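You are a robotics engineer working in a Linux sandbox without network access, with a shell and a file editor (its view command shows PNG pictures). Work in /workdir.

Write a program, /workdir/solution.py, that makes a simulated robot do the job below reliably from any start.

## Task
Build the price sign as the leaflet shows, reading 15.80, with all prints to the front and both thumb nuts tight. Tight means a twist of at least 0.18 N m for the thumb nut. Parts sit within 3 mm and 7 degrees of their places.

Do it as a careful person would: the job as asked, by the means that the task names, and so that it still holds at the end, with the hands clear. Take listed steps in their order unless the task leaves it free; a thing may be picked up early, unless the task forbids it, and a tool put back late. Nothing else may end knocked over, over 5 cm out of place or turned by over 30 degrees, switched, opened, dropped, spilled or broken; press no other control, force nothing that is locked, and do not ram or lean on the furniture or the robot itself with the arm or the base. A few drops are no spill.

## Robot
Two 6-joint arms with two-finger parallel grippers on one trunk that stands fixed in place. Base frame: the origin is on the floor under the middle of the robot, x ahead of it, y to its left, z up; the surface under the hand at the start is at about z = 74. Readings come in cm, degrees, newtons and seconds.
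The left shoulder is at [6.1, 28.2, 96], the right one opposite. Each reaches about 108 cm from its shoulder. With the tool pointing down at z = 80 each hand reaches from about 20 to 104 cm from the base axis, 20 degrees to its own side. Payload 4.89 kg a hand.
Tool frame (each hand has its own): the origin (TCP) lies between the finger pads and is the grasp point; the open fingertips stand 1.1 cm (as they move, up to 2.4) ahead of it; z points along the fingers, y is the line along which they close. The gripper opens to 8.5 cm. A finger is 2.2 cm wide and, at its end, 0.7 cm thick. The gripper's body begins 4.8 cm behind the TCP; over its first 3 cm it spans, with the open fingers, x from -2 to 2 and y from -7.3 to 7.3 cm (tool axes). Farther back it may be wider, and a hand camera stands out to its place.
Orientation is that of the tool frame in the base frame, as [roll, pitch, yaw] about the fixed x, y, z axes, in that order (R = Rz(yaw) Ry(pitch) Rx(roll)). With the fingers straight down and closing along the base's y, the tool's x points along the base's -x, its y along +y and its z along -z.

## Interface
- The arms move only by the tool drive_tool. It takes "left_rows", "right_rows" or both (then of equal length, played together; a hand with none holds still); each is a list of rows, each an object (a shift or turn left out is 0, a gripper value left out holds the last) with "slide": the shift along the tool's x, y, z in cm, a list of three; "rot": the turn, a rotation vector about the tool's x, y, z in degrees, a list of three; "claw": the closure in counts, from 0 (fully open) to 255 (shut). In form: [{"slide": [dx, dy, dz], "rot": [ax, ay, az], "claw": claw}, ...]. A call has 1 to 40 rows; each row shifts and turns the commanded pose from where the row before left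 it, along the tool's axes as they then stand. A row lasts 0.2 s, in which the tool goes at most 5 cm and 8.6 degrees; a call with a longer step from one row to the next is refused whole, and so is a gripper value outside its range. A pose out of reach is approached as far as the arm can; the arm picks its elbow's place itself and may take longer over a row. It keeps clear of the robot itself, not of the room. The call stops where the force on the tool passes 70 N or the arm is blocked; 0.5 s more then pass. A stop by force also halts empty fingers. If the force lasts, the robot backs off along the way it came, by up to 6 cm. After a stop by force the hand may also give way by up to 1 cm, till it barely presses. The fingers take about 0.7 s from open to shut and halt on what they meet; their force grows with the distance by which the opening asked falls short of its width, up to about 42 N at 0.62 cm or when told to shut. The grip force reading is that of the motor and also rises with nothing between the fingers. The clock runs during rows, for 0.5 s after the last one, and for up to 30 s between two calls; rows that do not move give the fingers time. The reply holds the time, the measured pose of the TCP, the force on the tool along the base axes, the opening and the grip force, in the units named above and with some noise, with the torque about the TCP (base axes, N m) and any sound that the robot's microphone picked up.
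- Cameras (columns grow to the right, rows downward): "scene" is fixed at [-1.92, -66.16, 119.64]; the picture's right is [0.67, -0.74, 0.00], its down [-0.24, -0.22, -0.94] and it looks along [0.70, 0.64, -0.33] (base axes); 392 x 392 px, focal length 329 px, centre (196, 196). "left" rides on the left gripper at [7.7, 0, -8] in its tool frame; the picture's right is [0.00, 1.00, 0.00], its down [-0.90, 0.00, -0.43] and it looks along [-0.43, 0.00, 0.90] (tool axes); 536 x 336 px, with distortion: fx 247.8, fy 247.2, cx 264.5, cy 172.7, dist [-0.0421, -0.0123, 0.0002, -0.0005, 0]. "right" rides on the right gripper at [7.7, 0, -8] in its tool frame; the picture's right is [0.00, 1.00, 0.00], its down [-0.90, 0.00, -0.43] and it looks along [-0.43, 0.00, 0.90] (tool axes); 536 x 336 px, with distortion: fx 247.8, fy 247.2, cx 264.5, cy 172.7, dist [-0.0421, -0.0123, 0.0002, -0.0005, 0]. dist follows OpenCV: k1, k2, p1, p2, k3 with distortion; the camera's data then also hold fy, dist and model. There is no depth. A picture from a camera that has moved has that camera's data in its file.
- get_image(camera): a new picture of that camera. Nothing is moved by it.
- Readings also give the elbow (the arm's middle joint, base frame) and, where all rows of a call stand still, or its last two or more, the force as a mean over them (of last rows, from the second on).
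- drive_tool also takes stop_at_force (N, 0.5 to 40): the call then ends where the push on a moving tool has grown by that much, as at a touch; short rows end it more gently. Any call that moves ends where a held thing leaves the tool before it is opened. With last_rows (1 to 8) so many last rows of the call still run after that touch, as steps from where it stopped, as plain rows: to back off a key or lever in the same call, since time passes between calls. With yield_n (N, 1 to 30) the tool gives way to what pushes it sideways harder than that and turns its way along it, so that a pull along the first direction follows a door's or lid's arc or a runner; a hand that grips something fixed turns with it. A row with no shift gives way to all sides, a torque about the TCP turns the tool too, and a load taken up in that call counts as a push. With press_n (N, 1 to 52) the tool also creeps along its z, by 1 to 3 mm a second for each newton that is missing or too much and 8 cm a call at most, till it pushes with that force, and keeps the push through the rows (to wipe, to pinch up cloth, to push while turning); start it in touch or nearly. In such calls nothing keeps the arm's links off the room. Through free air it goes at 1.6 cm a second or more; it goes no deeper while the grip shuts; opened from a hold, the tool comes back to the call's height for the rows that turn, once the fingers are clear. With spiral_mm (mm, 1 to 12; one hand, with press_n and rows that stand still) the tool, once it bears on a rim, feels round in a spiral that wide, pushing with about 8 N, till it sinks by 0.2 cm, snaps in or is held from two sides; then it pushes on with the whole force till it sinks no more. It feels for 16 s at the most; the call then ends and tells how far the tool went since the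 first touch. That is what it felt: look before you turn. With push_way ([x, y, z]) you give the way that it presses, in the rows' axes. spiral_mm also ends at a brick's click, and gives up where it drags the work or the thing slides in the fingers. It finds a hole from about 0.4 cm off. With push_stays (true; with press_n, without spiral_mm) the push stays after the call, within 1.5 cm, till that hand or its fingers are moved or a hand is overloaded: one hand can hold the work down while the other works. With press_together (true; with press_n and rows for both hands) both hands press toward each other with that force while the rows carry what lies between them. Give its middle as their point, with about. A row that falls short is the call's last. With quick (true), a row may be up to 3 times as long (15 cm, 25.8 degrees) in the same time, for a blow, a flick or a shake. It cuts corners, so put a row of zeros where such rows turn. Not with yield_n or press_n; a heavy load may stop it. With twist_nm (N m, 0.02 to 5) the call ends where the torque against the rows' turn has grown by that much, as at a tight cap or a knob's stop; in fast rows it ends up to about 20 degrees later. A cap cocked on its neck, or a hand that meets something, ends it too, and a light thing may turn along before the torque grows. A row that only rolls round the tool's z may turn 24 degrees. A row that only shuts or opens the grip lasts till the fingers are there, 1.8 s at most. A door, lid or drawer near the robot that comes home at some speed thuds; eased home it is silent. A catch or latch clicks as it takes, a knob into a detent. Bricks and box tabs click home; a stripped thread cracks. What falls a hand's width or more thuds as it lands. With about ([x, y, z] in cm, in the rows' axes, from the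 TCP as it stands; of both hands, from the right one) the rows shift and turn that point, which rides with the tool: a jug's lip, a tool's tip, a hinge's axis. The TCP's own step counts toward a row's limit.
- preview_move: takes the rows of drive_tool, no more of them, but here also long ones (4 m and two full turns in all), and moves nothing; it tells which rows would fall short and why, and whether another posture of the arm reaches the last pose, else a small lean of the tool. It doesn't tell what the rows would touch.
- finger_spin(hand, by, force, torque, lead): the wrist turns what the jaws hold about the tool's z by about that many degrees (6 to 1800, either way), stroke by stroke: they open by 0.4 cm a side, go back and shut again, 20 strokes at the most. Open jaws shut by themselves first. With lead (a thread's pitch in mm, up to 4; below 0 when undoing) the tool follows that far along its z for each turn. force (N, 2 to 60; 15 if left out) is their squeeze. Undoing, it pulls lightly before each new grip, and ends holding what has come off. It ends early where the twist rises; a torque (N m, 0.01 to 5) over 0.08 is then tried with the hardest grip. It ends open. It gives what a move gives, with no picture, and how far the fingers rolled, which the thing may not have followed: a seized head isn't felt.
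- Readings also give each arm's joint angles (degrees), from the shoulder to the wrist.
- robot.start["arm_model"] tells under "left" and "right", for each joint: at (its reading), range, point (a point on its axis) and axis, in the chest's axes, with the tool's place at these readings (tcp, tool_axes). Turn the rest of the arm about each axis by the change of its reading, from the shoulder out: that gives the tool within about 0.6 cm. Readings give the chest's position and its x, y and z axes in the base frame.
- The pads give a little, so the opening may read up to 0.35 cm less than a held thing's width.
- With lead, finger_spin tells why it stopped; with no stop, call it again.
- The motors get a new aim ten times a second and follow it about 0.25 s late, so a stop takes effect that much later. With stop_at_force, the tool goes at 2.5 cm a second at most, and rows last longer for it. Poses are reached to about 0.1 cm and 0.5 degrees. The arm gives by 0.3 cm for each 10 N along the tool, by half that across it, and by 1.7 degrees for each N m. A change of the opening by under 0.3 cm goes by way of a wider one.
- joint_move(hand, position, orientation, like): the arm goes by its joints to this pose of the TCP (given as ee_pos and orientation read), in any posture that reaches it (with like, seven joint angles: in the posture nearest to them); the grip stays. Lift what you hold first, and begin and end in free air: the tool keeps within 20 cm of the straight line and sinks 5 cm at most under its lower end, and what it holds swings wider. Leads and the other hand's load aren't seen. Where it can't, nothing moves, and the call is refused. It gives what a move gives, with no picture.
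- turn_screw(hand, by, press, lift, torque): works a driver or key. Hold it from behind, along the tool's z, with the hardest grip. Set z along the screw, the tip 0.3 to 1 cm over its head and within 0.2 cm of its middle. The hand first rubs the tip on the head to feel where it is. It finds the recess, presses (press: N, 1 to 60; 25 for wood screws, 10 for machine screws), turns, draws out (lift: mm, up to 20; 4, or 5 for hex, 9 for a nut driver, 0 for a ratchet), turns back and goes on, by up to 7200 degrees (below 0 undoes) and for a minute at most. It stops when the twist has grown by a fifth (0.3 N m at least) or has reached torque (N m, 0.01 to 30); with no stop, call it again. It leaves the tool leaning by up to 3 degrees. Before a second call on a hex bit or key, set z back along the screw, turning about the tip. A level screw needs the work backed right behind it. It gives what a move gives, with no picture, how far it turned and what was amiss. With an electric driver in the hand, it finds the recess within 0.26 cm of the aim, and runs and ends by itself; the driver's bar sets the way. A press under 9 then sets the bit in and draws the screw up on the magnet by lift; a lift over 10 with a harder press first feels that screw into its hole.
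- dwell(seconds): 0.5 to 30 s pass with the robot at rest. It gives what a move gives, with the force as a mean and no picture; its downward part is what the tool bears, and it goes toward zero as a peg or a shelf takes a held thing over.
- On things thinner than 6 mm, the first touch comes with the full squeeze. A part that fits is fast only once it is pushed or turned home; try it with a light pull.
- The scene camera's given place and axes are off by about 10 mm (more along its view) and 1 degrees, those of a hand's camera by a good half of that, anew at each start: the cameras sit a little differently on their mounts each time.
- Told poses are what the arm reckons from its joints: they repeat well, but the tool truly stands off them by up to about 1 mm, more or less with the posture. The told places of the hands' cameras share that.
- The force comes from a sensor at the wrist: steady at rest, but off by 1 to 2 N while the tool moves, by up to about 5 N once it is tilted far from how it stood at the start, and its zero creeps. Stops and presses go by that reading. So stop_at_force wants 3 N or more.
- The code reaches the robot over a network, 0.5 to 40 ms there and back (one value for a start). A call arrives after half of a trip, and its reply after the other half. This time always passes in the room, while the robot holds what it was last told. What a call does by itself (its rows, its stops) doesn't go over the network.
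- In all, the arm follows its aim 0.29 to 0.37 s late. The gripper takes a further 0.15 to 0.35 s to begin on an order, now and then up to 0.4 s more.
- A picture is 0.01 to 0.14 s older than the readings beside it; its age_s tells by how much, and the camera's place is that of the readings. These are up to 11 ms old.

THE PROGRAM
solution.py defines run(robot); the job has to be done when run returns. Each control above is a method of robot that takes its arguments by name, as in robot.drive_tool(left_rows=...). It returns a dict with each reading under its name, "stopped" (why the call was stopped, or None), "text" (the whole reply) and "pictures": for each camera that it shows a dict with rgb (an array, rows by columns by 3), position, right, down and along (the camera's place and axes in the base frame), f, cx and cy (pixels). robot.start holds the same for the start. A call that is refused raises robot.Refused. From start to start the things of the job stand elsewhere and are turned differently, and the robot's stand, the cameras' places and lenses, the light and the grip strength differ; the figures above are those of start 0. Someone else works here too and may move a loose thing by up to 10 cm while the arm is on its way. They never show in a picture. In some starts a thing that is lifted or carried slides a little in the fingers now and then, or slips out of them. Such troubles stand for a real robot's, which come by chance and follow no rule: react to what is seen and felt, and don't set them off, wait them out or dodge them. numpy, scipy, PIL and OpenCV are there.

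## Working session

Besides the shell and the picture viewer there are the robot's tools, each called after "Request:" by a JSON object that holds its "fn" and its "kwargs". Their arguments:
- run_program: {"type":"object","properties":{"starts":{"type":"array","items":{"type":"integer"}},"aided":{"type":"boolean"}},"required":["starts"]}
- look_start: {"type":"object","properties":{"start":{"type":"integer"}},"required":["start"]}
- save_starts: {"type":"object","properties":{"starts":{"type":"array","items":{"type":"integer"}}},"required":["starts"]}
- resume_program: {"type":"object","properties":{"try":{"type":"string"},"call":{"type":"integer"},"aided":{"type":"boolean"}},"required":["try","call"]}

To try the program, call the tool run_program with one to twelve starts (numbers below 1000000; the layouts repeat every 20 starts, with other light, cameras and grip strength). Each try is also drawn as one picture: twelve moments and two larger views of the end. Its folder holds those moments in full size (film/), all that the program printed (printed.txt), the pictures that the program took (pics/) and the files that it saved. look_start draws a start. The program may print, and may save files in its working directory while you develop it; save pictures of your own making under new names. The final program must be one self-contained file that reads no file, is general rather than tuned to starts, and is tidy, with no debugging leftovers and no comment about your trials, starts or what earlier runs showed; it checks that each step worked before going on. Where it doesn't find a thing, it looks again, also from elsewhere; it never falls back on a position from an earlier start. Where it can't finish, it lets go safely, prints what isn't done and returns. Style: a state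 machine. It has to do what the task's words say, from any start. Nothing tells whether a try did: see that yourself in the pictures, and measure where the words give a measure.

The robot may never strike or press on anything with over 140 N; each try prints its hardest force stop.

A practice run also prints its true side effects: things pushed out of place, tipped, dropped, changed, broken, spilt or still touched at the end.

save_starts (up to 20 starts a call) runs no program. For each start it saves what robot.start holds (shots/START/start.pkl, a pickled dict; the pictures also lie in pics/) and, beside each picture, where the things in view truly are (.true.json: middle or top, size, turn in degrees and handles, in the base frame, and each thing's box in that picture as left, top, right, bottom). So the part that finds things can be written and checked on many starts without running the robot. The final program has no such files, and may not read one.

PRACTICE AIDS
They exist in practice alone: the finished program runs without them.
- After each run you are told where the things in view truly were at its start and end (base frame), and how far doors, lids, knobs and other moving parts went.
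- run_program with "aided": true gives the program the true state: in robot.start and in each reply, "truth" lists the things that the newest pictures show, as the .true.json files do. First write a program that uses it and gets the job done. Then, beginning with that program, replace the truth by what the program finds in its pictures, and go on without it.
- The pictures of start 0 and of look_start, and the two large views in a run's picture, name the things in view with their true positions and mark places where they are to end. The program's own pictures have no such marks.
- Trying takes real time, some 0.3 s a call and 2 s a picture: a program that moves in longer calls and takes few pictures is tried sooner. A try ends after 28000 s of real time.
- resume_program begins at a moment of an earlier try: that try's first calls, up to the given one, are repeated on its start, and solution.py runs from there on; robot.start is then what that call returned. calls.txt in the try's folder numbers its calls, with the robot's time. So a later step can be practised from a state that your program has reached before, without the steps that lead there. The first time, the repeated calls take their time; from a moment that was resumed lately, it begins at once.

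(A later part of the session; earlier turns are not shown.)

```bash
cd /workdir; cat src/a_geom.py src/b_vision.py src/c_fit.py
```

```text
from functools import cached_property
from itertools import product

import numpy as np
import cv2
from scipy.spatial.transform import Rotation


# ---------------------------------------------------------------- frames (cm, degrees)

def frame(pos=(0, 0, 0), rot=None):
    T = np.eye(4)
    T[:3, 3] = pos
    if rot is not None:
        T[:3, :3] = rot
    return T


def shift(x=0.0, y=0.0, z=0.0):
    return frame((x, y, z))


def turn(axis, deg):
    return frame(rot=Rotation.from_euler(axis, deg, degrees=True).as_matrix())


def planar(x, y, z, yaw):
    return shift(x, y, z) @ turn('z', yaw)


def inv(T):
    R = T[:3, :3].T
    return frame(-R @ T[:3, 3], R)


def apply(T, points):
    return np.asarray(points, float) @ T[:3, :3].T + T[:3, 3]


def step_frame(v):
    """The frame for a six-vector: shift, then rotation vector in radians."""
    return frame(v[:3], Rotation.from_rotvec(v[3:]).as_matrix())


def frame_step(T):
    return np.r_[T[:3, 3], Rotation.from_matrix(T[:3, :3]).as_rotvec()]


def yaw_of(T):
    return float(np.degrees(np.arctan2(T[1, 0], T[0, 0])))


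def tilt_of(T):
    return float(np.degrees(np.arccos(np.clip(T[2, 2], -1, 1))))


def wrap(deg, period=360.0):
    return (deg + period / 2) % period - period / 2


def gap(A, B):
    """Distance and angle between two frames."""
    v = frame_step(inv(A) @ B)
    return float(np.linalg.norm(v[:3])), float(np.degrees(np.linalg.norm(v[3:])))


def spread(x, y, z, rx, ry, rz):
    return np.r_[x, y, z, np.radians([rx, ry, rz])]


DOWN = frame(rot=np.diag([-1.0, 1.0, -1.0]))


# ---------------------------------------------------------------- shapes and pictures

COLOURS = {
    'table': (150, 143, 130), 'orange': (205, 100, 25), 'black': (52, 54, 58),
    'yellow': (175, 165, 30), 'red': (170, 30, 30), 'white': (195, 195, 195),
    'wood': (145, 115, 72), 'teal': (25, 70, 70), 'steel': (165, 172, 184), 'mirror': (200, 187, 168),
    'paper': (280, 280, 292), 'hole': (20, 14, 10), 'unknown': (0, 0, 0),
}
MATERIALS = list(COLOURS)
PALETTE = np.array([COLOURS[m] for m in MATERIALS], float)
TABLE, MIRROR, UNKNOWN = (MATERIALS.index(m) for m in ('table', 'mirror', 'unknown'))


class Solid:
    """A box, or a cylinder about its z, in the frame of a part."""

    def __init__(self, material, pose, half, is_round=False):
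        self.material, self.pose = MATERIALS.index(material), pose
        self.half, self.is_round = np.asarray(half, float), is_round

    def moved(self, T):
        return Solid(MATERIALS[self.material], T @ self.pose, self.half, self.is_round)


def box(material, xs, ys, zs, pose=np.eye(4)):
    ends = np.sort(np.array([xs, ys, zs], float), axis=1)
    return Solid(material, pose @ frame(ends.mean(1)), (ends[:, 1] - ends[:, 0]) / 2)


def rod(material, x, y, radius, zs):
    return Solid(material, shift(x, y, np.mean(zs)), (radius, radius, abs(zs[1] - zs[0]) / 2), True)


def both(size, middle=0.0):
    return middle - size / 2, middle + size / 2


def outline(solid, eye, spacing):
    """Points along the edges of a solid, and their directions, in the solid's own frame."""
    h, points, ways = solid.half, [], []

    def along(length):
        n = max(1, int(2 * length / spacing))
        return ((np.arange(n) + 0.5) / n * 2 - 1) * length

    if solid.is_round:
        n = max(12, int(2 * np.pi * h[0] / spacing))
        a = np.arange(n) * 2 * np.pi / n
        for z in (-h[2], h[2]):
            points.append(np.c_[h[0] * np.cos(a), h[0] * np.sin(a), np.full(n, z)])
            ways.append(np.c_[-np.sin(a), np.cos(a), np.zeros(n)])
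        reach = np.hypot(eye[0], eye[1])
        if reach > h[0] and h[2] > 0.1:
            for side in (-1, 1):
                b = np.arctan2(eye[1], eye[0]) + side * np.arccos(h[0] / reach)
                z = along(h[2])
                points.append(np.c_[np.tile([h[0] * np.cos(b), h[0] * np.sin(b)], (len(z), 1)), z])
                ways.append(np.tile([0.0, 0.0, 1.0], (len(z), 1)))
    else:
        for k in range(3):
            i, j = (k + 1) % 3, (k + 2) % 3
            t = along(h[k])
            for si in (-1, 1):
                for sj in (-1, 1):
                    if h[k] > 0.08 and (si * eye[i] > h[i] or sj * eye[j] > h[j]):
                        p = np.empty((len(t), 3))
                        p[:, k], p[:, i], p[:, j] = t, si * h[i], sj * h[j]
                        points.append(p)
                        ways.append(np.tile(np.eye(3)[k], (len(t), 1)))
    if not points:
        return np.empty((0, 3)), np.empty((0, 3))
    return np.vstack(points), np.vstack(ways)


def cast(eye, rays, placed):
    """For each ray the depth, material and face normal of the first of the (pose, solid) pairs met."""
    depth = np.full(len(rays), np.inf)
    material = np.full(len(rays), TABLE)
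    normal = np.tile([0.0, 0.0, 1.0], (len(rays), 1))
    lengths = (rays ** 2).sum(1)
    for pose, solid in placed:
        T, h = pose @ solid.pose, solid.half
        to = T[:3, 3] - eye
        near = np.flatnonzero(to @ to - (rays @ to) ** 2 / lengths <= h @ h)
        if not len(near):
            continue
        o, d = -to @ T[:3, :3], rays[near] @ T[:3, :3]
        d[np.abs(d) < 1e-9] = 1e-9
        enter, leave = (-np.sign(d) * h - o) / d, (np.sign(d) * h - o) / d
        if solid.is_round:
            a, b = (d[:, :2] ** 2).sum(1), d[:, :2] @ o[:2]
            disc = b * b - a * (o[:2] @ o[:2] - h[0] ** 2)
            root = np.sqrt(np.maximum(disc, 0))
            enter[:, 0] = enter[:, 1] = np.where(disc > 0, (-b - root) / a, np.inf)
            leave[:, 0] = leave[:, 1] = (-b + root) / a
        t, axis = enter.max(1), enter.argmax(1)
        hit = (t < leave.min(1)) & (t > 0) & (t < depth[near])
        axis, rows = axis[hit], near[hit]
        depth[rows], material[rows] = t[hit], solid.material
        normal[rows] = -np.sign(d[hit, axis])[:, None] * T[:3, :3].T[axis]
    return depth, material, normal


class Camera:
    """The lens of a hand camera, and its mount as far as it is known."""

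    def __init__(self, picture, mount):
        self.focal = np.array([picture['f'], picture.get('fy', picture['f'])], float)
        self.centre = np.array([picture['cx'], picture['cy']], float) - 0.5
        self.dist = np.array(picture.get('dist', np.zeros(5)), float)
        self.size = np.array(picture['rgb'].shape[1::-1])
        self.mount = mount
        self.gain, self.balanced = np.ones(3, np.float32), False

    def balance(self, views, gain):
        """Scale the colours of these views and of all later ones."""
        self.gain, self.balanced = np.float32(gain), True
        for view in views:
            view.rgb *= self.gain

    def bend(self, p):
        k1, k2, p1, p2, k3 = self.dist
        x, y = p[..., 0], p[..., 1]
        r2 = np.minimum(x * x + y * y, 2.5)
        gain = 1 + r2 * (k1 + r2 * (k2 + r2 * k3))
        return np.stack([x * gain + 2 * p1 * x * y + p2 * (r2 + 2 * x * x),
                         y * gain + p1 * (r2 + 2 * y * y) + 2 * p2 * x * y], -1)

    def pixels(self, points):
        z = np.maximum(points[..., 2:], 1e-3)
        return np.clip(self.bend(points[..., :2] / z), -50, 50) * self.focal + self.centre

    def rays(self, pixels):
        seen = (np.asarray(pixels, float) - self.centre) / self.focal
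        p = seen.copy()
        for _ in range(8):
            p += seen - self.bend(p)
        return np.concatenate([p, np.ones_like(p[..., :1])], -1)

    def inside(self, pixels, margin=0.0):
        return ((pixels >= margin) & (pixels <= self.size - 1 - margin)).all(-1)


class View:
    """One picture, the pose of the tool that took it, and the solids (tool frame) that hide part of it."""

    def __init__(self, camera, rgb, tool, masks):
        self.camera, self.tool, self.masks = camera, tool, masks
        self.rgb = np.asarray(rgb, np.float32) * camera.gain
        self.slip = np.eye(4)

    @property
    def pose(self):
        return self.tool @ self.slip @ self.camera.mount

    @cached_property
    def gradient(self):
        smooth = cv2.GaussianBlur(self.rgb, (0, 0), 0.9)
        return np.concatenate([np.gradient(smooth, axis=1), np.gradient(smooth, axis=0)], -1)

    def pixels(self, points):
        return self.camera.pixels(apply(inv(self.pose), points))

    def rays(self, pixels):
        return self.camera.rays(pixels) @ self.pose[:3, :3].T

    def on_level(self, pixels, z):
        eye, rays = self.pose[:3, 3], self.rays(pixels)
        return eye + rays * ((z - eye[2]) / np.minimum(rays[..., 2:], -1e-3))

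    def sample(self, pixels, image=None):
        image = self.rgb if image is None else image
        flat = np.asarray(pixels, np.float32).reshape(-1, 2)
        grid = np.zeros((len(flat) // 1024 + 1, 1024, 2), np.float32)
        grid.reshape(-1, 2)[:len(flat)] = flat
        out = cv2.remap(image, grid, None, cv2.INTER_LINEAR, borderMode=cv2.BORDER_REPLICATE)
        return out.reshape((-1,) + image.shape[2:])[:len(flat)].reshape(np.shape(pixels)[:-1] + image.shape[2:])


# ---------------------------------------------------------------- fitting shapes to edges

class Body:
    """A rigid thing: its solids and its pose."""

    def __init__(self, solids, pose):
        self.solids, self.pose = solids, pose


class Edges:
    """The edges that a body should show in a view, and where the picture has them."""

    def __init__(self, view, body, others, spacing=4.0, clear=2.2):
        self.view, self.body = view, body
        pose, eye = body.pose, view.pose[:3, 3]
        points, ways, owner = [np.empty((0, 3))], [np.empty((0, 3))], [np.empty(0, int)]
        for k, solid in enumerate(body.solids):
            if solid.material != UNKNOWN:
                local = apply(inv(pose @ solid.pose), eye)
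                p, w = outline(solid, local, spacing * np.linalg.norm(local) / view.camera.focal[0])
                points.append(apply(solid.pose, p))
                ways.append(w @ solid.pose[:3, :3].T)
                owner.append(np.full(len(p), k))
        self.points, self.ways, self.owner = np.vstack(points), np.vstack(ways), np.concatenate(owner)
        self.contrast = np.zeros((len(self.points), 3))
        self.sides = np.zeros((len(self.points), 2), int)
        at, across = self.project()
        depth = apply(inv(view.pose) @ pose, self.points)[:, 2]
        keep = view.camera.inside(at, 4) & (depth > 2)
        self.select(keep)
        at, across, depth = at[keep], across[keep], depth[keep]
        placed = [(b.pose, s) for b in [body] + list(others) for s in b.solids]
        placed += [(view.tool @ view.slip, s) for s in view.masks]
        probes = at[:, None] + across[:, None] * np.array([-clear, -0.1, 0.1, clear])[:, None]
        far, material, normal = cast(eye, view.rays(probes.reshape(-1, 2)), placed)
        far, material, normal = far.reshape(-1, 4), material.reshape(-1, 4), normal.reshape(-1, 4, 3)
        self.sides = material[:, 1:3]
        self.contrast = edge_contrast(material[:, 1], normal[:, 1], material[:, 2], normal[:, 2])
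        crease = material[:, 1] == material[:, 2]
        plain = [(material[:, i] == material[:, j]) & (((normal[:, i] * normal[:, j]).sum(1) > 0.9) | ~crease)
                 for i, j in ((0, 1), (2, 3))]
        visible = np.abs(far[:, 1:3].min(1) - depth) < 0.1
        self.select(plain[0] & plain[1] & visible & (material != UNKNOWN).all(1) & self.contrast.any(1))
        self.found = np.zeros((len(self.points), 2))
        self.across = np.zeros((len(self.points), 2))
        self.strength = np.zeros(len(self.points))

    def select(self, keep):
        for name in ('points', 'ways', 'owner', 'contrast', 'sides'):
            setattr(self, name, getattr(self, name)[keep])

    def project(self):
        T = inv(self.view.pose) @ self.body.pose
        at = self.view.camera.pixels(apply(T, self.points))
        way = self.view.camera.pixels(apply(T, self.points + 0.01 * self.ways)) - at
        way /= np.linalg.norm(way, axis=1, keepdims=True) + 1e-12
        return at, np.c_[-way[:, 1], way[:, 0]]

    def search(self, reach):
        """Look across each edge, reach pixels either way, for the step in colour."""
        if not len(self.points):
            return
        at, self.across = self.project()
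        way = np.c_[self.across[:, 1], -self.across[:, 0]]
        t = np.arange(-reach - 1.5, reach + 1.6, 0.5)
        line = at[:, None] + t[:, None] * self.across[:, None]
        rgb = sum(self.view.sample(line + s * way[:, None]) for s in (-1.2, 0.0, 1.2)) / 3
        level = np.einsum('ntc,nc->nt', rgb, self.contrast)
        slope = level[:, 4:] + level[:, 3:-1] - level[:, 1:-3] - level[:, :-4]
        t = t[2:-2]
        peaks = (slope[:, 1:-1] >= slope[:, :-2]) & (slope[:, 1:-1] > slope[:, 2:])
        score = np.where(peaks, slope[:, 1:-1], 0) / (1 + (t[1:-1] / reach) ** 2)
        k, n = score.argmax(1) + 1, np.arange(len(at))
        a, b, c = slope[n, k - 1], slope[n, k], slope[n, k + 1]
        offset = t[k] + 0.25 * np.clip((a - c) / np.minimum(a - 2 * b + c, -1e-6), -1, 1)
        self.found = at + offset[:, None] * self.across
        self.strength = np.where(score.max(1) > 0, np.clip((b - 6) / 24, 0, 1), 0)

    def misses(self):
        T = inv(self.view.pose) @ self.body.pose
        return ((self.view.camera.pixels(apply(T, self.points)) - self.found) * self.across).sum(1)

    def slopes(self, G):
        """How the misses change as the edges take a step in the frame G (given in the camera's frame)."""
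        X = apply(inv(self.view.pose) @ self.body.pose, self.points)
        camera = self.view.camera
        g = np.stack([((camera.pixels(X + 1e-3 * e) - camera.pixels(X)) * self.across).sum(1) * 1e3
                      for e in np.eye(3)], 1) @ G[:3, :3]
        return np.c_[g, np.cross(apply(inv(G), X), g)]


def edge_contrast(first, first_normal, second, second_normal):
    """The unit colour direction that rises from the first face to the second (zero: no useful edge)."""
    def colour(material, normal):
        return PALETTE[material] * np.where(normal[:, 2:] > 0.7, 1.0, 0.65)

    a, b = colour(first, first_normal), colour(second, second_normal)
    step = b - a
    ground = PALETTE[TABLE] / np.linalg.norm(PALETTE[TABLE])
    hue = step - (step @ ground)[:, None] * ground
    shadow_proof = np.isin([first, second], (TABLE, MIRROR)).any(0) & (np.linalg.norm(hue, axis=1) > 22)
    step = np.where(shadow_proof[:, None], hue, step)
    size = np.linalg.norm(step, axis=1, keepdims=True)
    return np.where(size > 22, step / np.maximum(size, 1e-6), 0.0)


class Fit:
    """Least squares on edges. free maps each body to the spread allowed about its present pose;
    mount and slip do the same for the cameras' mounts and for the told pose of each view.
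    Known bodies stay where they are, and the others only hide things."""

    def __init__(self, views, free, others=(), known=(), mount=None, slip=None, reaches=(6, 3, 2), spacing=4.0):
        self.unknowns = [(body, 'pose', s) for body, s in free.items()]
        if mount is not None:
            self.unknowns += [(c, 'mount', mount) for c in {id(v.camera): v.camera for v in views}.values()]
        if slip is not None:
            self.unknowns += [(v, 'slip', slip) for v in views]
        self.priors = [getattr(thing, name) for thing, name, _ in self.unknowns]
        self.edges, bodies = [], [*free, *known]
        for reach in reaches:
            self.edges = [Edges(v, b, [o for o in [*bodies, *others] if o is not b], spacing)
                          for v in views for b in bodies]
            for e in self.edges:
                e.search(reach)
            for scale in (0.6, 0.35, 0.25):
                self.improve(max(0.35, reach * scale))

    def improve(self, scale):
        n = 6 * len(self.unknowns)
        H, g = np.zeros((n, n)), np.zeros(n)
        for k, (thing, name, allowed) in enumerate(self.unknowns):
            rows = np.arange(6 * k, 6 * k + 6)
            H[rows, rows] = 1 / allowed ** 2
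            g[rows] = frame_step(inv(self.priors[k]) @ getattr(thing, name)) / allowed ** 2
        for e in self.edges:
            if not len(e.points):
                continue
            miss, J = e.misses(), np.zeros((len(e.points), n))
            for k, (thing, _, _) in enumerate(self.unknowns):
                if thing is e.body:
                    J[:, 6 * k:6 * k + 6] = e.slopes(inv(e.view.pose) @ e.body.pose)
                elif thing is e.view.camera:
                    J[:, 6 * k:6 * k + 6] = -e.slopes(np.eye(4))
                elif thing is e.view:
                    J[:, 6 * k:6 * k + 6] = -e.slopes(inv(e.view.camera.mount))
            weight = e.strength / (1 + (miss / scale) ** 2) ** 2 / 0.6 ** 2
            H += J.T @ (J * weight[:, None])
            g += J.T @ (miss * weight)
        step = -np.linalg.solve(H, g)
        for k, (thing, name, _) in enumerate(self.unknowns):
            setattr(thing, name, getattr(thing, name) @ step_frame(step[6 * k:6 * k + 6]))

    def tally(self, body, view=None):
        """How many of the body's edges the pictures confirm and how many they should, for its x and its y.
        Mere folds count less than changes of colour."""
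        seen, expected = np.zeros(2), np.full(2, 1.0)
        for e in self.edges:
            if e.body is body and view in (None, e.view) and len(e.points):
                weight = e.slopes(inv(e.view.pose) @ body.pose)[:, :2] ** 2
                weight /= (weight.sum(1, keepdims=True) + 1e-6) * np.where(e.sides[:, :1] == e.sides[:, 1:], 4, 1)
                seen += weight[(np.abs(e.misses()) < 1.3) & (e.strength > 0.15)].sum(0)
                expected += weight.sum(0)
        return seen, expected

    def share(self, body):
        seen, expected = self.tally(body)
        return float(seen.sum() / expected.sum())

    def support(self, body, view=None):
        """The share of confirmed edges in the worse of the body's x and y, as far as these show any."""
        seen, expected = self.tally(body, view)
        return float((seen / expected)[expected >= min(5.0, expected.max())].min())


def snap(body, views, others, steps):
    """Give the body that one of the small steps (six-vectors) after which the views show most of its edges."""
    votes = -1e-3 * np.abs(steps).sum(1)
    for view in views:
        e = Edges(view, body, others, 5.0)
        if len(e.points):
            at, across = e.project()
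            T = inv(view.pose) @ body.pose
            moves = [view.camera.pixels(apply(T @ step_frame(1e-3 * unit), e.points)) - at for unit in np.eye(6)]
            spots = np.round(at + np.tensordot(steps, np.array(moves) * 1e3, 1)).astype(int)
            spots = np.clip(spots, 0, view.camera.size - 1)
            wanted = (across[:, :, None] * e.contrast[:, None, :]).reshape(-1, 6).astype(np.float32)
            rise = np.einsum('snk,nk->sn', view.gradient[spots[..., 1], spots[..., 0]], wanted)
            votes += np.clip((rise - 1.5) / 7, 0, 1).sum(1)
    body.pose = body.pose @ step_frame(steps[votes.argmax()])


def step_grid(*reaches_and_counts):
    """All steps on a grid, given as (reach, count) for each of the six freedoms."""
    ticks = [np.linspace(-reach, reach, count) for reach, count in reaches_and_counts]
    return np.stack(np.meshgrid(*ticks), -1).reshape(-1, 6) * spread(1, 1, 1, 1, 1, 1)
```

```bash
cd /workdir; cat src/d_parts.py src/e_arm.py
```

```text
# ---------------------------------------------------------------- the kit
# Every part has its origin in the middle of its foot, x along the sign in the way of reading,
# y to the back and z up. A post's groove lies on its +x side.

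TABLE_HEIGHT = 74.0
PLATE, POCKET_RIM, SOCKET_RIM, POST_X = 1.6, 2.8, 4.4, 13.3
TILE_HEIGHT, POST_HEIGHT, STUD_HEIGHT = 7.0, 16.0, 18.4
RACK_FLOOR, RACK_RIM = 0.8, 2.0
RACK_SLOTS = (-9.9, -3.3, 3.3, 9.9)
POCKETS = {'1': -9.87, '5': -5.77, '.': -2.57, '8': 0.63, '0': 4.73, 'unit': 9.23}
TILE_WIDTHS = {'.': 1.6, 'unit': 4.2}


def base_solids():
    solids = [box('orange', both(30.28), both(8.9), (0.35, 1.46)),
              box('white', both(10.05), both(1.25, -3.4), (1.63, 1.65)),
              box('black', both(23.4), both(1.48), (PLATE, 2.73)),
              box('unknown', both(23.8), both(0.8), (2.6, 2.74))]
    for x in (-POST_X, POST_X):
        solids += [box('black', both(2.87, x), both(2.87), (PLATE, 4.35)),
                   box('unknown', both(2.2, x), both(2.2), (4.2, 4.36))]
    return solids


def tile_solids(name):
    if name == 'unread':
        return [box('unknown', both(4.2), both(0.8), (0, TILE_HEIGHT))]
    width = TILE_WIDTHS.get(name, 3.4)
    solids = [box('red' if name == 'unit' else 'yellow', both(width - 0.04), both(0.79), (0.02, 6.97))]
    return solids + [box('unknown', both(width - 0.9), (-0.41, -0.39), (1.3, 6.3))]


def post_solids():
    """The sides of a post mirror the table; its top looks bluish."""
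    return [box('mirror', both(2), both(2), (0, 15.9)), box('steel', (-1, 0.4), both(2), (15.9, 15.97)),
            box('steel', (0.4, 1), (-1, -0.53), (15.9, 15.97)), box('steel', (0.4, 1), (0.53, 1), (15.9, 15.97)),
            box('unknown', (0.45, 1.01), both(1.0), (7, 15.91)), rod('unknown', 0, 0, 0.33, (15.97, STUD_HEIGHT))]


def bar_solids():
    return [box('black', both(24.36), both(1.78), (0.06, 1.34)), box('black', both(25.55), both(0.37), (0.1, 1.35))]


def board_solids():
    return [box('white', both(25.55), both(0.41), (0, 7.18)), box('teal', both(24.3), (-0.215, -0.2), (0.25, 6.98)),
            box('unknown', both(23), (-0.225, -0.2), (0.8, 6.3))]


def rail_solids():
    return [box('orange', both(29.17), both(2.39), (0.04, 1.18)), box('black', both(3.08), both(1.07), (1.18, 2.57)),
            box('unknown', both(2.4), both(0.5), (2.5, 2.58))] + \
           [rod('hole', x, 0, 0.36, (1.17, 1.19)) for x in (-POST_X, POST_X)]


def nut_solids():
    return [rod('black', 0, 0, 1.28, (0.6, 1.52)), rod('black', 0, 0, 0.93, (0, 0.6)),
            rod('hole', 0, 0, 0.3, (1.58, 1.6))]


def star_solids():
    return [box('red', both(2.37), both(0.38), (0, 3)), box('unknown', both(4.4), (-0.2, -0.18), (4, 6.4))] + \
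           [box('red', both(5.03), both(0.38), both(5.03), shift(z=5.2) @ turn('y', 45 + 30 * k)) for k in range(3)]


def rack_solids(length, slot):
    return [box('wood', both(length - 0.05), (s * slot / 2, s * 2.2), (0.6, 1.95)) for s in (-1, 1)] + \
           [box('unknown', both(length - 0.1), both(4.3), (0, 0.6))]


def post_holder_solids():
    return [box('wood', both(11.97), both(5.98), (0, 0.74))] + \
           [box('wood', both(3.7, x), both(3.7), (0.74, 2.97)) for x in (-3.5, 3.5)]


def leaflet_solids():
    return [box('paper', both(42), (0, 0.2), (0, 29.7), turn('x', -27)),
            box('unknown', both(39), (-0.02, 0), (1.5, 28.2), turn('x', -27))]


def finger_tip(opening):
    """How far the fingertips stand ahead of the grasp point."""
    return 2.4 - 1.3 * (max(opening, 0.0) / 8.5) ** 2.5


def finger_solids(opening):
    tip, y, solids = finger_tip(opening), opening / 2, [box('unknown', both(5.0), both(7.6), (-12, -4.6))]
    for s in (-1, 1):
        solids += [box('unknown', both(2.3), (s * (y - 0.03), s * (y + 0.78)), (tip - 4, tip + 0.05)),
                   box('unknown', both(1.9), (s * (y + 0.7), s * (y + 1.5)), (tip - 5, tip - 0.7)),
                   box('unknown', both(4.2), (s * (y + 0.1), s * (y + 2.4)), (-9, tip - 3.2)),
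                   box('unknown', both(3.2), (s * y, s * max(y + 5.0, 6.6)), (-9, tip - 3.7))]
    return solids


# ---------------------------------------------------------------- arms

ROOM = 1.5
SAG = 2.0
FELL_SHORT = 'it fell short'


class Trouble(Exception):
    """A step did not go as planned."""


def say(*words):
    print(*words, flush=True)


class Chain:
    """The joints of one arm."""

    def __init__(self, model, chest):
        self.used = [k for k, axis in enumerate(model['axis']) if any(axis)]
        self.rest, self.range = (np.array(model[key], float)[self.used] for key in ('at', 'range'))
        self.points = apply(chest, np.array(model['point'])[self.used])
        self.axes = np.array(model['axis'], float)[self.used] @ chest[:3, :3].T
        self.axes /= np.linalg.norm(self.axes, axis=1, keepdims=True)
        self.tool = chest @ frame(model['tcp'], Rotation.from_matrix(np.array(model['tool_axes']).T).as_matrix())
        self.range[:, 0] += 3
        self.range[:, 1] -= 3
        self.range[2, 0] += 9

    def forward(self, joints):
        turns = Rotation.from_rotvec(self.axes * np.radians(joints - self.rest)[:, None]).as_matrix()
        R, t = np.eye(3), np.zeros(3)
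        points, axes = np.empty((6, 3)), np.empty((6, 3))
        for k in range(6):
            points[k], axes[k] = R @ self.points[k] + t, R @ self.axes[k]
            R = R @ turns[k]
            t = points[k] - R @ self.points[k]
        return frame(t, R) @ self.tool, points, axes

    def solve(self, goal, joints):
        """The joints next to the given ones that reach the goal, and their places; None if there are none."""
        for _ in range(25):
            T, points, axes = self.forward(joints)
            error = np.r_[goal[:3, 3] - T[:3, 3], 20 * cv2.Rodrigues(goal[:3, :3] @ T[:3, :3].T)[0].ravel()]
            if np.abs(error).max() < 0.05:
                inside = (joints > self.range[:, 0]).all() and (joints < self.range[:, 1]).all()
                return (joints, points) if inside else None
            J = np.r_[np.cross(axes, T[:3, 3] - points).T, 20 * axes.T]
            step = np.degrees(np.linalg.solve(J.T @ J + 0.5 * np.eye(6), J.T @ error))
            joints = joints + step * min(1.0, 25 / np.abs(step).max())
        return None


def hand_balls(opening):
    """The hand, its camera and its wrist as balls (x, y, z, radius) in the tool frame."""
    tip, y = finger_tip(opening), opening / 2
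    half = [(x, y + 0.35, tip - z, 0.38) for x in (-0.75, 0.75) for z in (0.38, 1.2, 2.1, 3.0)]
    half += [(0, y + 0.6, tip - z, 0.85) for z in (1.6, 2.8)]
    half += [(x, y + 1.1, tip - 4.4, 1.1) for x in (-1, 1)]
    half += [(0, min(y + 2.8, 5.8), tip - 5.8, 1.6), (0, 5.2, -7.8, 2.0), (0, 2.8, -6.9, 2.0)]
    balls = half + [(x, -y, z, r) for x, y, z, r in half]
    balls += [(0, 0, -z, 4.1) for z in (11.7, 14.5, 17.5, 20.5)]
    return np.array(balls + [(0, 0, -6.9, 2.0), (8.1, 0, -9.0, 2.4), (5, 0, -11, 1.6)])


def bounds(solids):
    """The lowest and the highest corner of a box round the solids."""
    signs = np.array([(x, y, z) for x in (-1, 1) for y in (-1, 1) for z in (-1, 1)])
    corners = np.vstack([apply(s.pose, signs * s.half) for s in solids])
    return corners.min(0), corners.max(0)


def body_balls(body, sag=0.0):
    """A body as small balls, lengthened downward by sag."""
    low, high = bounds(body.solids)
    low[2] -= sag
    grid = np.meshgrid(*(np.linspace(a + 0.15, b - 0.15, max(2, int((b - a) / 1.2) + 1)) for a, b in zip(low, high)))
    points = apply(body.pose, np.stack(grid, -1).reshape(-1, 3))
    return np.c_[points, np.full(len(points), 0.15)]


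class Obstacles:
    """Boxes to keep clear of, and the table."""

    def __init__(self, bodies, floor):
        boxes = [(b.pose @ b.solids[0].pose, *bounds([s.moved(inv(b.solids[0].pose)) for s in b.solids])) for b in bodies]
        frames = np.array([inv(T @ frame((low + high) / 2)) for T, low, high in boxes]).reshape(-1, 4, 4)
        self.turns, self.shifts = frames[:, :3, :3].transpose(0, 2, 1), frames[:, None, :3, 3]
        self.halves = np.array([(high - low) / 2 for _, low, high in boxes]).reshape(-1, 1, 3)
        self.floor = floor

    def clearance(self, balls):
        outside = np.abs(balls[:, :3] @ self.turns + self.shifts) - self.halves
        distance = np.linalg.norm(np.maximum(outside, 0), axis=2) + np.minimum(outside.max(2), 0)
        return (distance.min(0, initial=99.0) - balls[:, 3]).min()

    def height(self, balls, cruise):
        return (balls[:, 2] - balls[:, 3]).min() - max(self.floor, TABLE_HEIGHT + cruise)


def between(A, B, count):
    """count poses from A to B, without A."""
    spin = Rotation.from_matrix(A[:3, :3].T @ B[:3, :3]).as_rotvec()
    return [frame(A[:3, 3] + (B[:3, 3] - A[:3, 3]) * k / count,
                  A[:3, :3] @ Rotation.from_rotvec(spin * k / count).as_matrix()) for k in range(1, count + 1)]


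def line(A, B, stride=3.5, swing=8.0):
    distance, angle = gap(A, B)
    return between(A, B, max(1, int(np.ceil(max(distance / stride, angle / swing) - 1e-6))))


def heading(T):
    """The turn of a hand about the vertical; 0 has its camera toward the robot."""
    return float(np.degrees(np.arctan2(-T[0, 1], T[1, 1])))


def sweep(A, B, about):
    """Poses from A to B on a straight line, turning by the given angle about the vertical."""
    lean = frame(rot=(turn('z', -about) @ B)[:3, :3], pos=B[:3, 3])
    distance, angle = gap(A, lean)
    count = max(1, int(np.ceil(max(distance / 3.5, (angle + abs(about)) / 8.0))))
    return [frame(T[:3, 3], turn('z', about * (k + 1) / count)[:3, :3] @ T[:3, :3])
            for k, T in enumerate(between(A, lean, count))]


class Arm:
    """One arm with its hand and camera."""

    def __init__(self, robot, side):
        self.robot, self.side = robot, side
        start = robot.start
        self.chain = Chain(start['arm_model'][side], frame(start['chest position'], np.array(start['chest axes']).T))
        self.read(start)
        self.aim = self.pose
        self.load, self.held_width = None, 0.0
        picture = robot.get_image(camera=side)['pictures'][side]
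        axes = Rotation.from_matrix(np.column_stack([picture[k] for k in ('right', 'down', 'along')])).as_matrix()
        self.camera = Camera(picture, inv(self.pose) @ frame(picture['position'], axes))

    def read(self, reply):
        def value(name):
            return np.array(reply[f'{self.side}_{name}'], float)

        self.pose = frame(value('ee_pos'), Rotation.from_euler('xyz', value('orientation'), degrees=True).as_matrix())
        self.opening, self.squeeze = float(value('opening')), float(value('gripper_force'))
        self.force, self.torque = value('ft_force'), value('torque')
        self.joints = value('joint angles')[self.chain.used]
        self.stopped, self.text = reply['stopped'], reply['text']

    def look(self):
        rgb = self.robot.get_image(camera=self.side)['pictures'][self.side]['rgb']
        masks = finger_solids(self.opening)
        if self.load is not None:
            masks += [Solid('unknown', self.load.pose @ s.pose, s.half + 0.1, s.is_round) for s in self.load.solids]
        return View(self.camera, rgb, self.pose, masks)

    def drive(self, rows, **options):
        self.read(self.robot.drive_tool(**{f'{self.side}_rows': rows}, **options))
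        if self.stopped:
            self.aim = self.pose
        if self.lost_load:
            raise Trouble('the part slipped out of the fingers')

    @property
    def lost_load(self):
        return self.load is not None and self.opening < self.held_width / 2

    def follow(self, path, **options):
        """Go through the poses, one a row. False if something stopped the arm."""
        for first in range(0, len(path), 40):
            rows = []
            for T in path[first:first + 40]:
                step = frame_step(inv(self.aim) @ T)
                rows.append({'slide': step[:3].tolist(), 'rot': np.degrees(step[3:]).tolist()})
                self.aim = T
            self.drive(rows, **options)
            if self.stopped:
                return False
            distance, angle = gap(self.aim, self.pose)
            if distance > 1.0 or angle > 3.0:
                self.aim, self.stopped = self.pose, FELL_SHORT
                return False
        return True

    def slide(self, goal, stride=3.5, **options):
        return self.follow(line(self.aim, goal, stride), **options)

    def feel(self, goal, force=6.0, stride=0.1):
        """Creep to the goal. False if the hand met something on the way."""
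        return self.slide(goal, stride, stop_at_force=force)

    def rise(self, height, stride=1.5):
        """Go straight up, also from a touch."""
        self.insist(self.slide(shift(z=height) @ self.aim, stride, stop_at_force=30))

    def settle(self, goal, point=(0, 0, 0), within=0.03):
        """Work against the joints' friction till the point (tool frame) is at its goal, seen from above."""
        for attempt in range(8):
            miss = apply(goal, point) - apply(self.pose, point)
            spin = Rotation.from_matrix(goal[:3, :3] @ self.pose[:3, :3].T).as_rotvec()
            square = np.degrees(np.abs(spin)).max() < 0.25 + 0.03 * attempt
            if square and np.hypot(*miss[:2]) < within * (1 + 0.1 * attempt) and abs(miss[2]) < 0.12:
                break
            gain = 1.0 if np.linalg.norm(miss) > 0.15 else 0.7
            centre = frame(apply(self.aim, point))
            nudge = step_frame(np.r_[gain * miss, (0.0 if square else gain) * spin])
            self.insist(self.slide(centre @ nudge @ inv(centre) @ self.aim, 1.0))

    def open(self, width, wait=0):
        self.drive([{'claw': int(np.clip(round((8.53 - width) / 0.0334), 0, 255))}] + [{}] * wait)

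    def shut(self):
        self.drive([{'claw': 255}])

    def balls(self, T, joint_places, opening=None, load=None):
        balls = hand_balls(self.opening if opening is None else opening)
        if load is not None:
            balls = np.vstack([balls, load])
        elbow, wrist, cross = joint_places[2:5]
        links = [(*(wrist + (elbow - wrist) * k / 5), 5.0 if k < 5 else 7.5) for k in range(6)]
        links += [(*p, 4.8) for p in (cross, (cross + wrist) / 2, apply(T, (0, 0, -24.2)))]
        return np.vstack([np.c_[apply(T, balls[:, :3]), balls[:, 3]], links])

    def reach(self, goal):
        """The joints and their places at the goal; None if it is out of reach."""
        joints = self.joints.copy()
        bearing = np.degrees(np.arctan2(*(goal[:2, 3] - self.chain.points[0, :2])[::-1]))
        pan = bearing * self.chain.axes[0, 2]
        roll = wrap(pan - heading(goal) * self.chain.axes[0, 2])
        joints[[0, 1, 2, 3, 4, 5]] = pan, 15, 90, 105, 90, np.clip(roll, -150, 150)
        for extra in (0, -360, 360):
            found = self.chain.solve(goal, joints + [0, 0, 0, 0, 0, extra])
            if found is not None or abs(roll) < 130:
                break
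        return found

    def room(self, path, obstacles, joints, enough=-99.0, opening=None, cruise=0.0):
        """The least clearance along the path, and the joints at its end; (-99, None) if it can't be followed."""
        load = None if self.load is None else body_balls(self.load, SAG)
        least = 99.0
        for T in path:
            found = self.chain.solve(T, joints)
            if found is None:
                return -99.0, None
            joints = found[0]
            balls = self.balls(T, found[1], opening, load)
            least = min(least, obstacles.clearance(balls), obstacles.height(balls, cruise) + 1.0)
            if least < enough:
                break
        return least, joints

    def route(self, goal, obstacles):
        """A path to the goal: up, across (round things, if need be) and down. None if there is none."""
        there = self.reach(goal)
        if there is None:
            return None
        start = self.aim
        about = wrap(heading(goal) - heading(start))
        wanted = ((there[0][0] - self.joints[0]) - (there[0][5] - self.joints[5])) * self.chain.axes[0, 2]
        about += 360 * round((wanted - about) / 360)
        first = min(ROOM, self.room([start], obstacles, self.joints)[0] - 0.15)
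        last = min(ROOM, self.room([goal], obstacles, there[0])[0] - 0.15)
        if last < 0:
            return None
        span = goal[:2, 3] - start[:2, 3]
        aside = np.array([-span[1], span[0]]) / max(np.linalg.norm(span), 1e-6)
        lowest = min(start[2, 3], goal[2, 3])
        cruise = 0 if np.linalg.norm(span) < 2 else 9 if self.load is None else 2.5
        options = [(rise, cap, bow) for rise in (0, 3, 6, 9, 12, 16, 20, 25, 31) for cap in (99, 9, 3)
                   for bow in (0, -7, 7, -14, 14) if cap == 99 or cap < rise]
        for rise, cap, bow in sorted(options, key=lambda o: o[0] + 1.5 * abs(o[2]) + 6 * (o[1] < 99)):
            high, over = (shift(z=np.clip(lowest + rise - T[2, 3], 0, cap)) @ T for T in (start, goal))
            across = sweep(high, over, about)
            if bow or cap < 99:
                half = (len(across) + 1) // 2
                middle = shift(*(aside * bow), max(0, lowest + rise - across[half - 1][2, 3])) @ across[half - 1]
                part = about * half / len(across)
                across = sweep(high, middle, part) + sweep(middle, over, about - part)
            legs = [(line(start, high), first, 0), (across, ROOM, cruise), (line(over, goal), last, 0)]
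            joints, path, previous = self.joints, [], start
            for leg, enough, height in legs:
                fine = [T for A, B in zip([previous] + leg, leg) for T in line(A, B, 1.8, 8.5)]
                least, joints = self.room(fine, obstacles, joints, enough, cruise=height)
                if least < enough:
                    break
                if max(gap(previous, leg[-1])) > 1e-3:
                    path += leg + [leg[-1]]
                previous = leg[-1]
            else:
                return path or [goal]
        return None

    def travel(self, goal, obstacles):
        path = self.route(goal, obstacles)
        if path is None:
            raise Trouble(f'the {self.side} arm has no free way to {np.round(goal[:3, 3], 1)}')
        self.insist(self.follow(path))

    def insist(self, arrived):
        if not arrived:
            raise Trouble(f'the {self.side} arm was stopped: {self.stopped}')

    def facing(self, target, yaw, distance, lean=0.0, above=8.0):
        """The tool pose from which the camera sees the target at that distance, a little above the picture's middle."""
        R = turn('z', yaw) @ turn('y', lean) @ DOWN
        ray = np.array([0, -np.sin(np.radians(above)), np.cos(np.radians(above))])
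        return frame(np.asarray(target) - apply(R @ self.camera.mount, ray * distance), R[:3, :3])
```

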